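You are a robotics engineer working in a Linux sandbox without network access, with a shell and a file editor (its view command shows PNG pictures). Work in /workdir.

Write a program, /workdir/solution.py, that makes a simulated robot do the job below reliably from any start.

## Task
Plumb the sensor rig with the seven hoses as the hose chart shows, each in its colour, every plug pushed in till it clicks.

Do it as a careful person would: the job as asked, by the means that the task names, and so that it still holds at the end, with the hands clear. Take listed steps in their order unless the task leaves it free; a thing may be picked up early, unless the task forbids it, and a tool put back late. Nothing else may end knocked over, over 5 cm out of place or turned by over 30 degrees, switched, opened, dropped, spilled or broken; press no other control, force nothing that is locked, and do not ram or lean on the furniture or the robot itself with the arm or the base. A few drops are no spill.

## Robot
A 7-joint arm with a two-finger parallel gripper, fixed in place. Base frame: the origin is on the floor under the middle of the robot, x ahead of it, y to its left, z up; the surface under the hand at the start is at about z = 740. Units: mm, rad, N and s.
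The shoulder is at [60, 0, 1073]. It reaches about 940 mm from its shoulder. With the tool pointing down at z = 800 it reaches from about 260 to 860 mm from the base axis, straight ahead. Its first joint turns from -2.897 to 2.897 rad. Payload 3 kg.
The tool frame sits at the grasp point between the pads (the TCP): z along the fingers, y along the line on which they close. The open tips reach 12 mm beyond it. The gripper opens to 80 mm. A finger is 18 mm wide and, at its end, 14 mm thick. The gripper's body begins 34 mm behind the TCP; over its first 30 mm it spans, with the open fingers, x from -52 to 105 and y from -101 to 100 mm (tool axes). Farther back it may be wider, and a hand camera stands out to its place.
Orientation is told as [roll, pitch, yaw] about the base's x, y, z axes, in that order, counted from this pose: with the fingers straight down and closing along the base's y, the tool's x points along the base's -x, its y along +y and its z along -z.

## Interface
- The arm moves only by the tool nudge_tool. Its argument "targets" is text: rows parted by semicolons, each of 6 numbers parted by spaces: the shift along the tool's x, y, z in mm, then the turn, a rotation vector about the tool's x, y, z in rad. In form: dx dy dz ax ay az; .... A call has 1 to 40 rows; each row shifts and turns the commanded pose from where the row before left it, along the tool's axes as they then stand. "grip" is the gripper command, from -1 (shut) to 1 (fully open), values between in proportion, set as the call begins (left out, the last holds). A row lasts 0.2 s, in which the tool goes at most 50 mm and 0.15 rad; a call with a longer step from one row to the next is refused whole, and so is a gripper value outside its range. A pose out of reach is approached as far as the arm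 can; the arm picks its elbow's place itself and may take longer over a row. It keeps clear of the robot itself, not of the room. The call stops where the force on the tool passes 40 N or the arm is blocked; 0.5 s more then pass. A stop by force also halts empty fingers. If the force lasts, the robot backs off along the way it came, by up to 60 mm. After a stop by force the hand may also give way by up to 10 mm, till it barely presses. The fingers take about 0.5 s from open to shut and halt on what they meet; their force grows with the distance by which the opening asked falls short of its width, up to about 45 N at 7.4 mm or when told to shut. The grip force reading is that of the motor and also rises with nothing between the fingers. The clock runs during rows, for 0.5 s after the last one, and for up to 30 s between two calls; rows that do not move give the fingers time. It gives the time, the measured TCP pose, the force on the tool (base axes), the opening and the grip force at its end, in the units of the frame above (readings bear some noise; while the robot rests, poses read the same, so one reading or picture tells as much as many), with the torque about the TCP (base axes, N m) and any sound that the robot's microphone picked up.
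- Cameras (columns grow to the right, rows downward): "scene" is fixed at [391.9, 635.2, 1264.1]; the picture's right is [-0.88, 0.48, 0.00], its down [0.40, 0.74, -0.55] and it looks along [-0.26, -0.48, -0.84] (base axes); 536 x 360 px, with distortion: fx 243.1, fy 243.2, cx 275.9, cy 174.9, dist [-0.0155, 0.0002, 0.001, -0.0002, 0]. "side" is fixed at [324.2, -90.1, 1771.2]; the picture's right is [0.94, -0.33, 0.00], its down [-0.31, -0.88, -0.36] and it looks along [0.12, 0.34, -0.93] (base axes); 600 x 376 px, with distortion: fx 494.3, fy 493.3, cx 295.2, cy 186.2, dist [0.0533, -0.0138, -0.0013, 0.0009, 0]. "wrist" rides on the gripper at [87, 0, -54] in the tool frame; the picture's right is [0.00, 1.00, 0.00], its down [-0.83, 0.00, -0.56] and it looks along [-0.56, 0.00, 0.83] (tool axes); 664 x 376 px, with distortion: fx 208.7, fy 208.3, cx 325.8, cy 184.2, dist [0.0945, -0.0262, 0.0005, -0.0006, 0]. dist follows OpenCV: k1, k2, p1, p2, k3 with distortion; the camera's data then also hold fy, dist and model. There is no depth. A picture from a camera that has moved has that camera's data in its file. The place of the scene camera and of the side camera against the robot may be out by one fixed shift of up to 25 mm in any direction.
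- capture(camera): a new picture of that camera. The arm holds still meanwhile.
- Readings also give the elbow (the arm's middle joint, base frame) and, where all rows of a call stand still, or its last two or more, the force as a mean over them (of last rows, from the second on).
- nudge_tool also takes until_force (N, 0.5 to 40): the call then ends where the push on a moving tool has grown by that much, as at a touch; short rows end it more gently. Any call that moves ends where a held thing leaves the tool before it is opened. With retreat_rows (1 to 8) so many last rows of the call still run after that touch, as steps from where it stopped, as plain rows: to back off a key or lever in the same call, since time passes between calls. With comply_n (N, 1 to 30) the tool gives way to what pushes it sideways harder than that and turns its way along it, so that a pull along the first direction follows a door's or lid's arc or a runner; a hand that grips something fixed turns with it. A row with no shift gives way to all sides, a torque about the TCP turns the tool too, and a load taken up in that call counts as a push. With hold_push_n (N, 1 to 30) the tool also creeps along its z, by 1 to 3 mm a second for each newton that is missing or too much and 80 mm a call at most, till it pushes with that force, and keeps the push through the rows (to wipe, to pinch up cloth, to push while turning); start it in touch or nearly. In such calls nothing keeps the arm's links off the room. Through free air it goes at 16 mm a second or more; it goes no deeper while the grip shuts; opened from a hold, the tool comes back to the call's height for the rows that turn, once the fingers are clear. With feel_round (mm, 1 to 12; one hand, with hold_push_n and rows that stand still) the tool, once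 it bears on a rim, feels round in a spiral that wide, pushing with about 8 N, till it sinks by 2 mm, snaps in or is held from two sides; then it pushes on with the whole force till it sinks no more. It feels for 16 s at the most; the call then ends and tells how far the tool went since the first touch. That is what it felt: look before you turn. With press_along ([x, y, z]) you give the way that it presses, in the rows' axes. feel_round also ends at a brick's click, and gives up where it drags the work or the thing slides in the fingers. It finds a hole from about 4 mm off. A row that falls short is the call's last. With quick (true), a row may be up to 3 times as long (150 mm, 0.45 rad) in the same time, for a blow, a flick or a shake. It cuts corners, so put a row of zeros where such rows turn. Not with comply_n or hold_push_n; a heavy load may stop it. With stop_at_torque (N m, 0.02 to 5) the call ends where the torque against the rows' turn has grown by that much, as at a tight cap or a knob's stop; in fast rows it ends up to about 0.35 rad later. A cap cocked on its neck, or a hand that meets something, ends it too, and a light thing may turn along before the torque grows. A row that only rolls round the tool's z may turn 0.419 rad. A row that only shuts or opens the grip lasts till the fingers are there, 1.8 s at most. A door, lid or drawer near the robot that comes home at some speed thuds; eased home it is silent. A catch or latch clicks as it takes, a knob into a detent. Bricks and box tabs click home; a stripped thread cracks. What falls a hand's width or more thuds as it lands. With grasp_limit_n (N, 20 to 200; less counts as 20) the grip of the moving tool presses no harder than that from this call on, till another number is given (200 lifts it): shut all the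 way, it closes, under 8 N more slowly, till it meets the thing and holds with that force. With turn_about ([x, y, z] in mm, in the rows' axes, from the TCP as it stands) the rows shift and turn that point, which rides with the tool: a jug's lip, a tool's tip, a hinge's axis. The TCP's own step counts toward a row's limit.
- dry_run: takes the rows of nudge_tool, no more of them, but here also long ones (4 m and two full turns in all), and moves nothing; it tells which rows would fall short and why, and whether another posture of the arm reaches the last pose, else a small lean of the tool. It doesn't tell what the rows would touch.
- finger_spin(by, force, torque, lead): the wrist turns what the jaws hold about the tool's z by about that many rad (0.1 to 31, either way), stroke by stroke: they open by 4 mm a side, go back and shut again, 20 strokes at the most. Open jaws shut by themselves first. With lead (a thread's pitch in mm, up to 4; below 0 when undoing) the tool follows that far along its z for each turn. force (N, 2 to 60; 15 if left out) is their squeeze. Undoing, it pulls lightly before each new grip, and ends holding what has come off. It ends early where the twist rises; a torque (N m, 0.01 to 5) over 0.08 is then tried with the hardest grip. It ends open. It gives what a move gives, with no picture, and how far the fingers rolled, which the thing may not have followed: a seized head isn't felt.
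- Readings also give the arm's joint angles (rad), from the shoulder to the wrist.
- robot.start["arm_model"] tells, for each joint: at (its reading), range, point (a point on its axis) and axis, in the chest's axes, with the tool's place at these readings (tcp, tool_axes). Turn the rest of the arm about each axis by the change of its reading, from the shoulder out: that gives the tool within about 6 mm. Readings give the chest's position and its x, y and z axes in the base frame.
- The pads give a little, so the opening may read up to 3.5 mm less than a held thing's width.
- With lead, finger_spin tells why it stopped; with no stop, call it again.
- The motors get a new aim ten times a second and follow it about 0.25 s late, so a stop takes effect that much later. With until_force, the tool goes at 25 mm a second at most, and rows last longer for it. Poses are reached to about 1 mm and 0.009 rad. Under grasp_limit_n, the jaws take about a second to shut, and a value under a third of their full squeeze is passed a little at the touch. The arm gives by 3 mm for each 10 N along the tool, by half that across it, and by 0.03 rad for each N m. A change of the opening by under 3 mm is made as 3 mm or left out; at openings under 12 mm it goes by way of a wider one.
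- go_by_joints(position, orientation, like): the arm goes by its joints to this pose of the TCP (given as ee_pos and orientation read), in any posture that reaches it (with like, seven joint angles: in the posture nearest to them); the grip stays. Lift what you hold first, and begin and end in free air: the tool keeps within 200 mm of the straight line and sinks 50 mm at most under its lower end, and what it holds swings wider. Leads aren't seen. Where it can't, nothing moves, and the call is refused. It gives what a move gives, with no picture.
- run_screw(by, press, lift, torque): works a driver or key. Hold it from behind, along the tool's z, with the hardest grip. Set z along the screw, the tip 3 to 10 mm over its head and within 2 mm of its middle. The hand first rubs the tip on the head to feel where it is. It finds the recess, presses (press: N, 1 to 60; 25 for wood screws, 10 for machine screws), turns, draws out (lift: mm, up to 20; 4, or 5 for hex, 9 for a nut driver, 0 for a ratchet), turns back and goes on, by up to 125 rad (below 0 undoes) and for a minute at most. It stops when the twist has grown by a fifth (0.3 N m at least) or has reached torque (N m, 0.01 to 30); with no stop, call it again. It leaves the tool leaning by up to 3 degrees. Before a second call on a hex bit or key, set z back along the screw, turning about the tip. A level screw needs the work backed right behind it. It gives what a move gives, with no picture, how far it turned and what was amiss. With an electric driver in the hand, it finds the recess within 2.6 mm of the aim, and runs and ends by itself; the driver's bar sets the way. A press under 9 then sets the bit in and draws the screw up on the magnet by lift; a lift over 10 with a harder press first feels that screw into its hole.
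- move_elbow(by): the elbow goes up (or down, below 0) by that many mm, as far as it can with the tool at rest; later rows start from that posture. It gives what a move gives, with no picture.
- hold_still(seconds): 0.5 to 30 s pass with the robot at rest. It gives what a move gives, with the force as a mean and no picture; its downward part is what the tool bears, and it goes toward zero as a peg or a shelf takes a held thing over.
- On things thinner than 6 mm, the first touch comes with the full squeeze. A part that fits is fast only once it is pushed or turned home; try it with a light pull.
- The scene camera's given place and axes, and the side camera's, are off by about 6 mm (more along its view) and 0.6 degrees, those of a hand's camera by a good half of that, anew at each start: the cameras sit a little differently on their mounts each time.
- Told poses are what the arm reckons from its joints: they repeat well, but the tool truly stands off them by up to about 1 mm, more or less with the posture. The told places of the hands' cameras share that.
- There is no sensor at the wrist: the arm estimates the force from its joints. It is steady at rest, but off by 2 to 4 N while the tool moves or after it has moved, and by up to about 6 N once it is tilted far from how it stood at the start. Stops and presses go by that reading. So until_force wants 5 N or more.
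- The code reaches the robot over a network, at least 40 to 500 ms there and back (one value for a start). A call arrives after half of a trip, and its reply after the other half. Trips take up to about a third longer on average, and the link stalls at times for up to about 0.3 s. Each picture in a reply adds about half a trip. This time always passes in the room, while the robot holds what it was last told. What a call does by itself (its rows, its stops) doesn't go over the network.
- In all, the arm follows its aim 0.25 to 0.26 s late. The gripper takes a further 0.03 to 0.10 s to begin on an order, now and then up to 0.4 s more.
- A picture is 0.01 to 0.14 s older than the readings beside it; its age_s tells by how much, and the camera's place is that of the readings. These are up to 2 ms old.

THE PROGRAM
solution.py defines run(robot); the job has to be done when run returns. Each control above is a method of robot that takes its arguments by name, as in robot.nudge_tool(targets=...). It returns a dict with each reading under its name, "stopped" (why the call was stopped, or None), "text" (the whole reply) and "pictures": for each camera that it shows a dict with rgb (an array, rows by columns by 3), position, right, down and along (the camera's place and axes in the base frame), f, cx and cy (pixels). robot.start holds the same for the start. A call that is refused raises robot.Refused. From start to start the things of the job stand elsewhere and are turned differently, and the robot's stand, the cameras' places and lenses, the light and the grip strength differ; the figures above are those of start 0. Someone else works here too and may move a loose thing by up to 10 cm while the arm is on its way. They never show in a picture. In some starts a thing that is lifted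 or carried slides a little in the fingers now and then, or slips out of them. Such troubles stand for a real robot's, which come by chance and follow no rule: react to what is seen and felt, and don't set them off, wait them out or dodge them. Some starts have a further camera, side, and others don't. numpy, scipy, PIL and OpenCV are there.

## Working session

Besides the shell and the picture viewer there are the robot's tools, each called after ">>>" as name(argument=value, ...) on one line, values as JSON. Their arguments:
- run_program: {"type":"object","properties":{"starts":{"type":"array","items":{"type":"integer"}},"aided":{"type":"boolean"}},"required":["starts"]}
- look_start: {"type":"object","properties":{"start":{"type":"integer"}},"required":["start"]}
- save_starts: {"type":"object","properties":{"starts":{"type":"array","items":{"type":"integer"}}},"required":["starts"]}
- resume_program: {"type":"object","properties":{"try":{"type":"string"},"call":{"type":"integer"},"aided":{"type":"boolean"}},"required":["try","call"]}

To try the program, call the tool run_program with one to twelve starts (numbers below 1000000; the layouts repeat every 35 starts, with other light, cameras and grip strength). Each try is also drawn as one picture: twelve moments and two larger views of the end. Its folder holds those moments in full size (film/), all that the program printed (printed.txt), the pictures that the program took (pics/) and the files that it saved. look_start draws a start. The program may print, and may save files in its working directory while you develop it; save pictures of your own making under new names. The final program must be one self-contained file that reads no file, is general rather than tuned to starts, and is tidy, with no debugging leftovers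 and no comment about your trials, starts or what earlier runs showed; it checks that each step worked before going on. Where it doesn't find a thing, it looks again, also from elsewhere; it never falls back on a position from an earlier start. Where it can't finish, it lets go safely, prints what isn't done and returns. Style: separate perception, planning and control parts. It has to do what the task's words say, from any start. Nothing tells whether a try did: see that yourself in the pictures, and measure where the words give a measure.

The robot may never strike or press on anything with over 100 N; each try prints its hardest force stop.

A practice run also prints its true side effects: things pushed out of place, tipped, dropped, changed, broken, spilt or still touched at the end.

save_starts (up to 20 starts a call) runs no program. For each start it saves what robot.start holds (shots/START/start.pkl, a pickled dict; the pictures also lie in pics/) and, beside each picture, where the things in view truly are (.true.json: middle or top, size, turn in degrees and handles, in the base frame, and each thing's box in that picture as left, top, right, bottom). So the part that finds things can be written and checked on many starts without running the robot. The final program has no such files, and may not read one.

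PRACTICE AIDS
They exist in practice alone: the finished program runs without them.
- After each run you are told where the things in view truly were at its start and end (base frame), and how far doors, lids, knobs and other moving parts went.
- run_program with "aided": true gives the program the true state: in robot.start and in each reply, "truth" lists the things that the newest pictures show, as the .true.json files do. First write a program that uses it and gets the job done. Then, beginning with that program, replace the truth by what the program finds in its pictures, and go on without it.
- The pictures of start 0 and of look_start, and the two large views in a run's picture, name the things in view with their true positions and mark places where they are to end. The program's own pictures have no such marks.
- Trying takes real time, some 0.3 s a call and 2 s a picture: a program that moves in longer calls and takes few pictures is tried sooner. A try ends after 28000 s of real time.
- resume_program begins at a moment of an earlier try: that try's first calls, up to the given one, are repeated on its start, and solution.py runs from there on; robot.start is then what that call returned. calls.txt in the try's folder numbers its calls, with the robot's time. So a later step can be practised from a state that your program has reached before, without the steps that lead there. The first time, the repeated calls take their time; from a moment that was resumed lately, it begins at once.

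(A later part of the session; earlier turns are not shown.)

View /workdir/view/a.png

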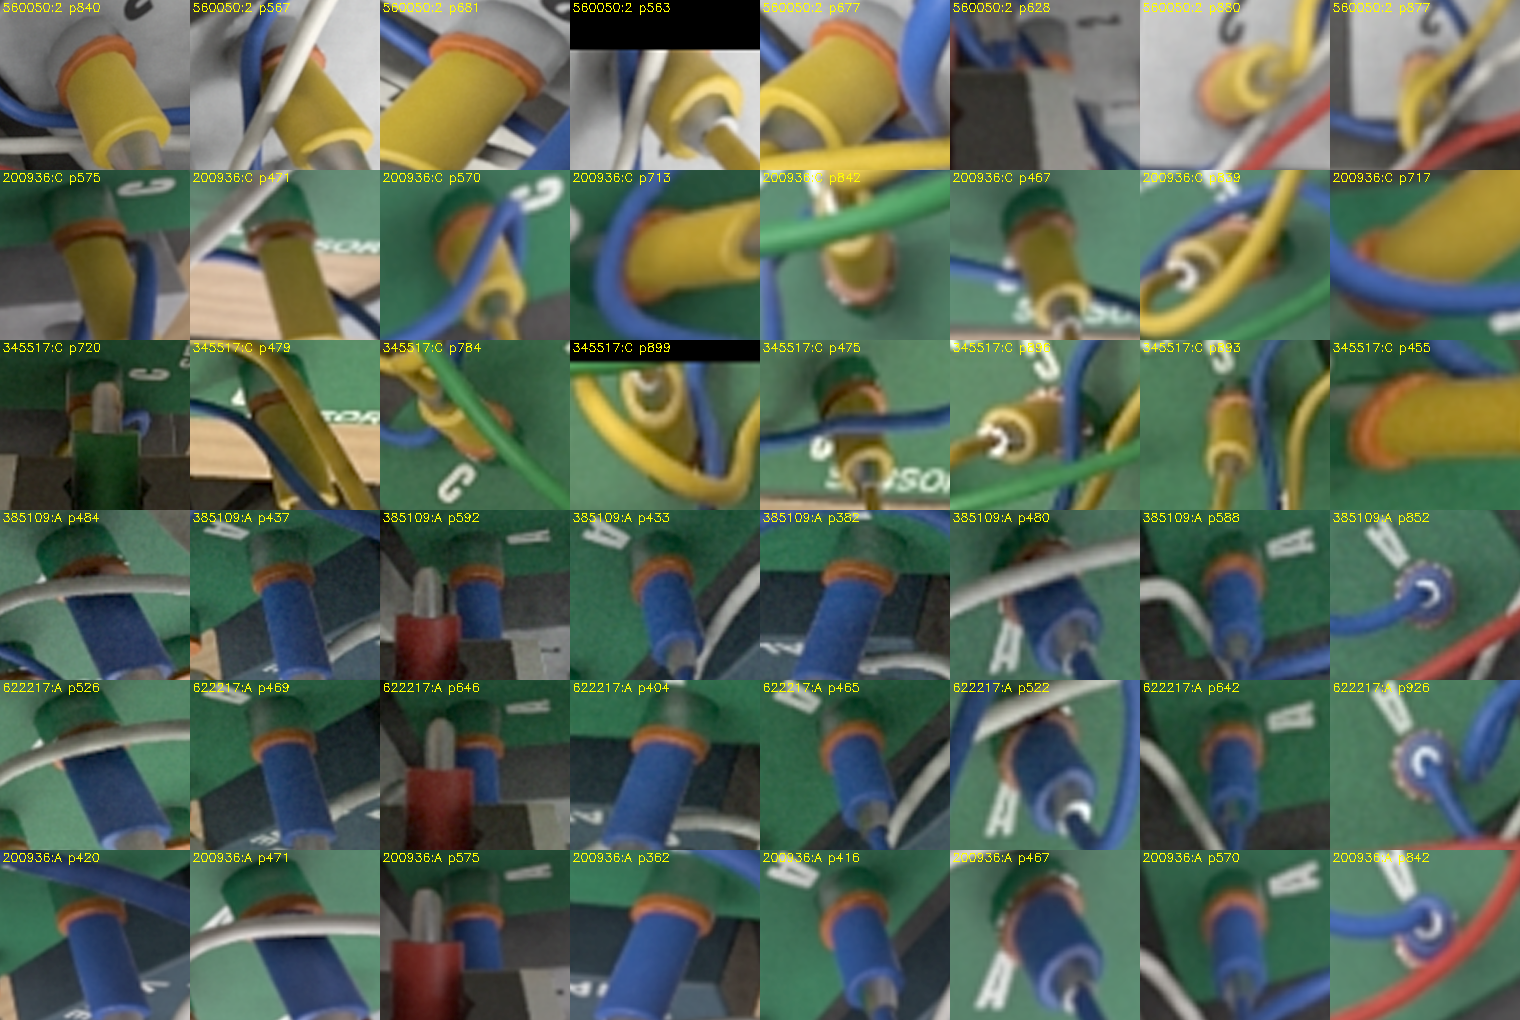

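View /workdir/runs/056_start466829/film.png

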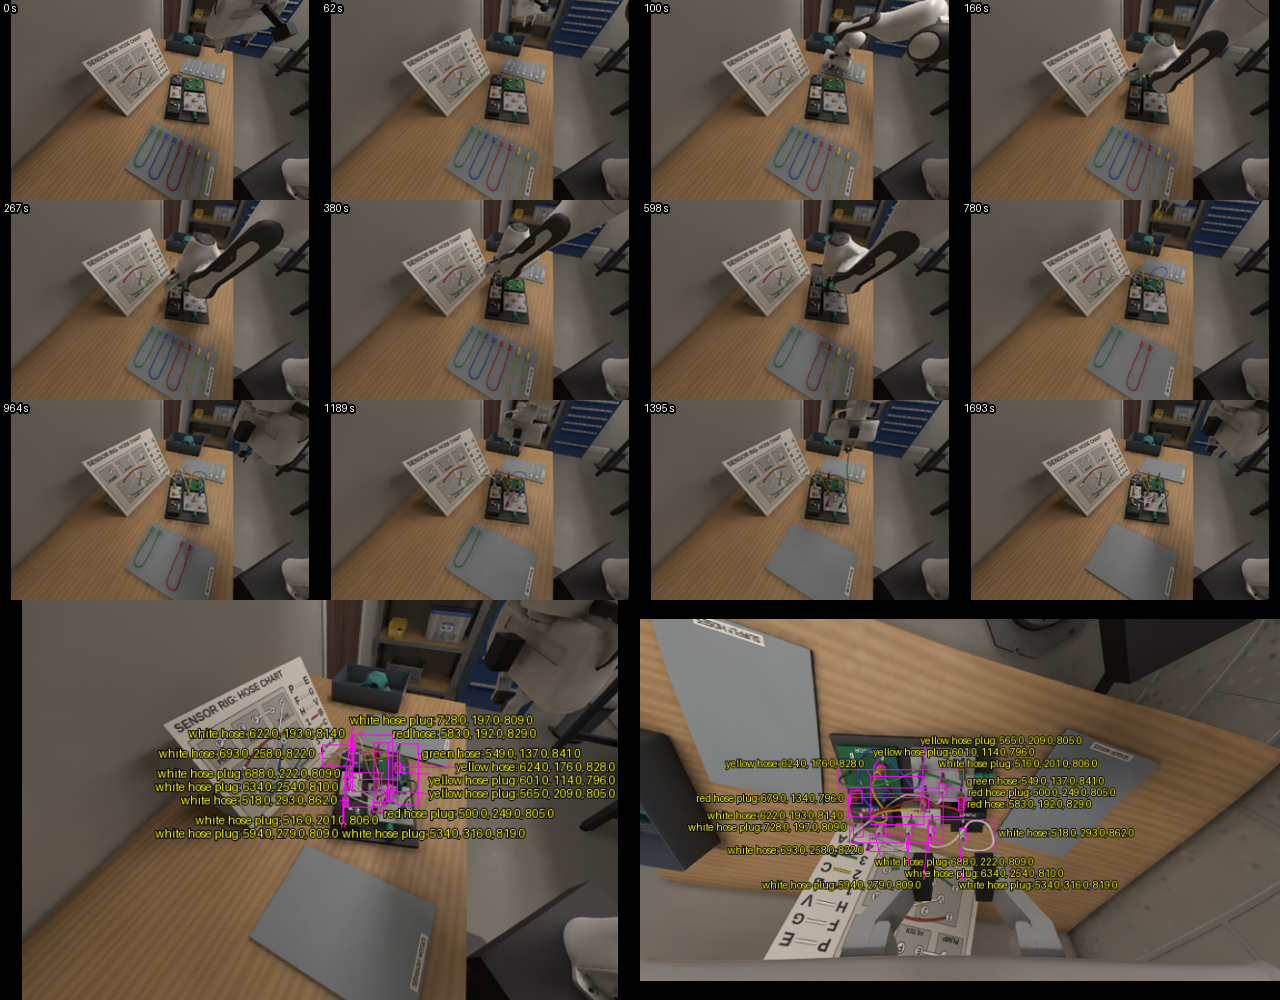

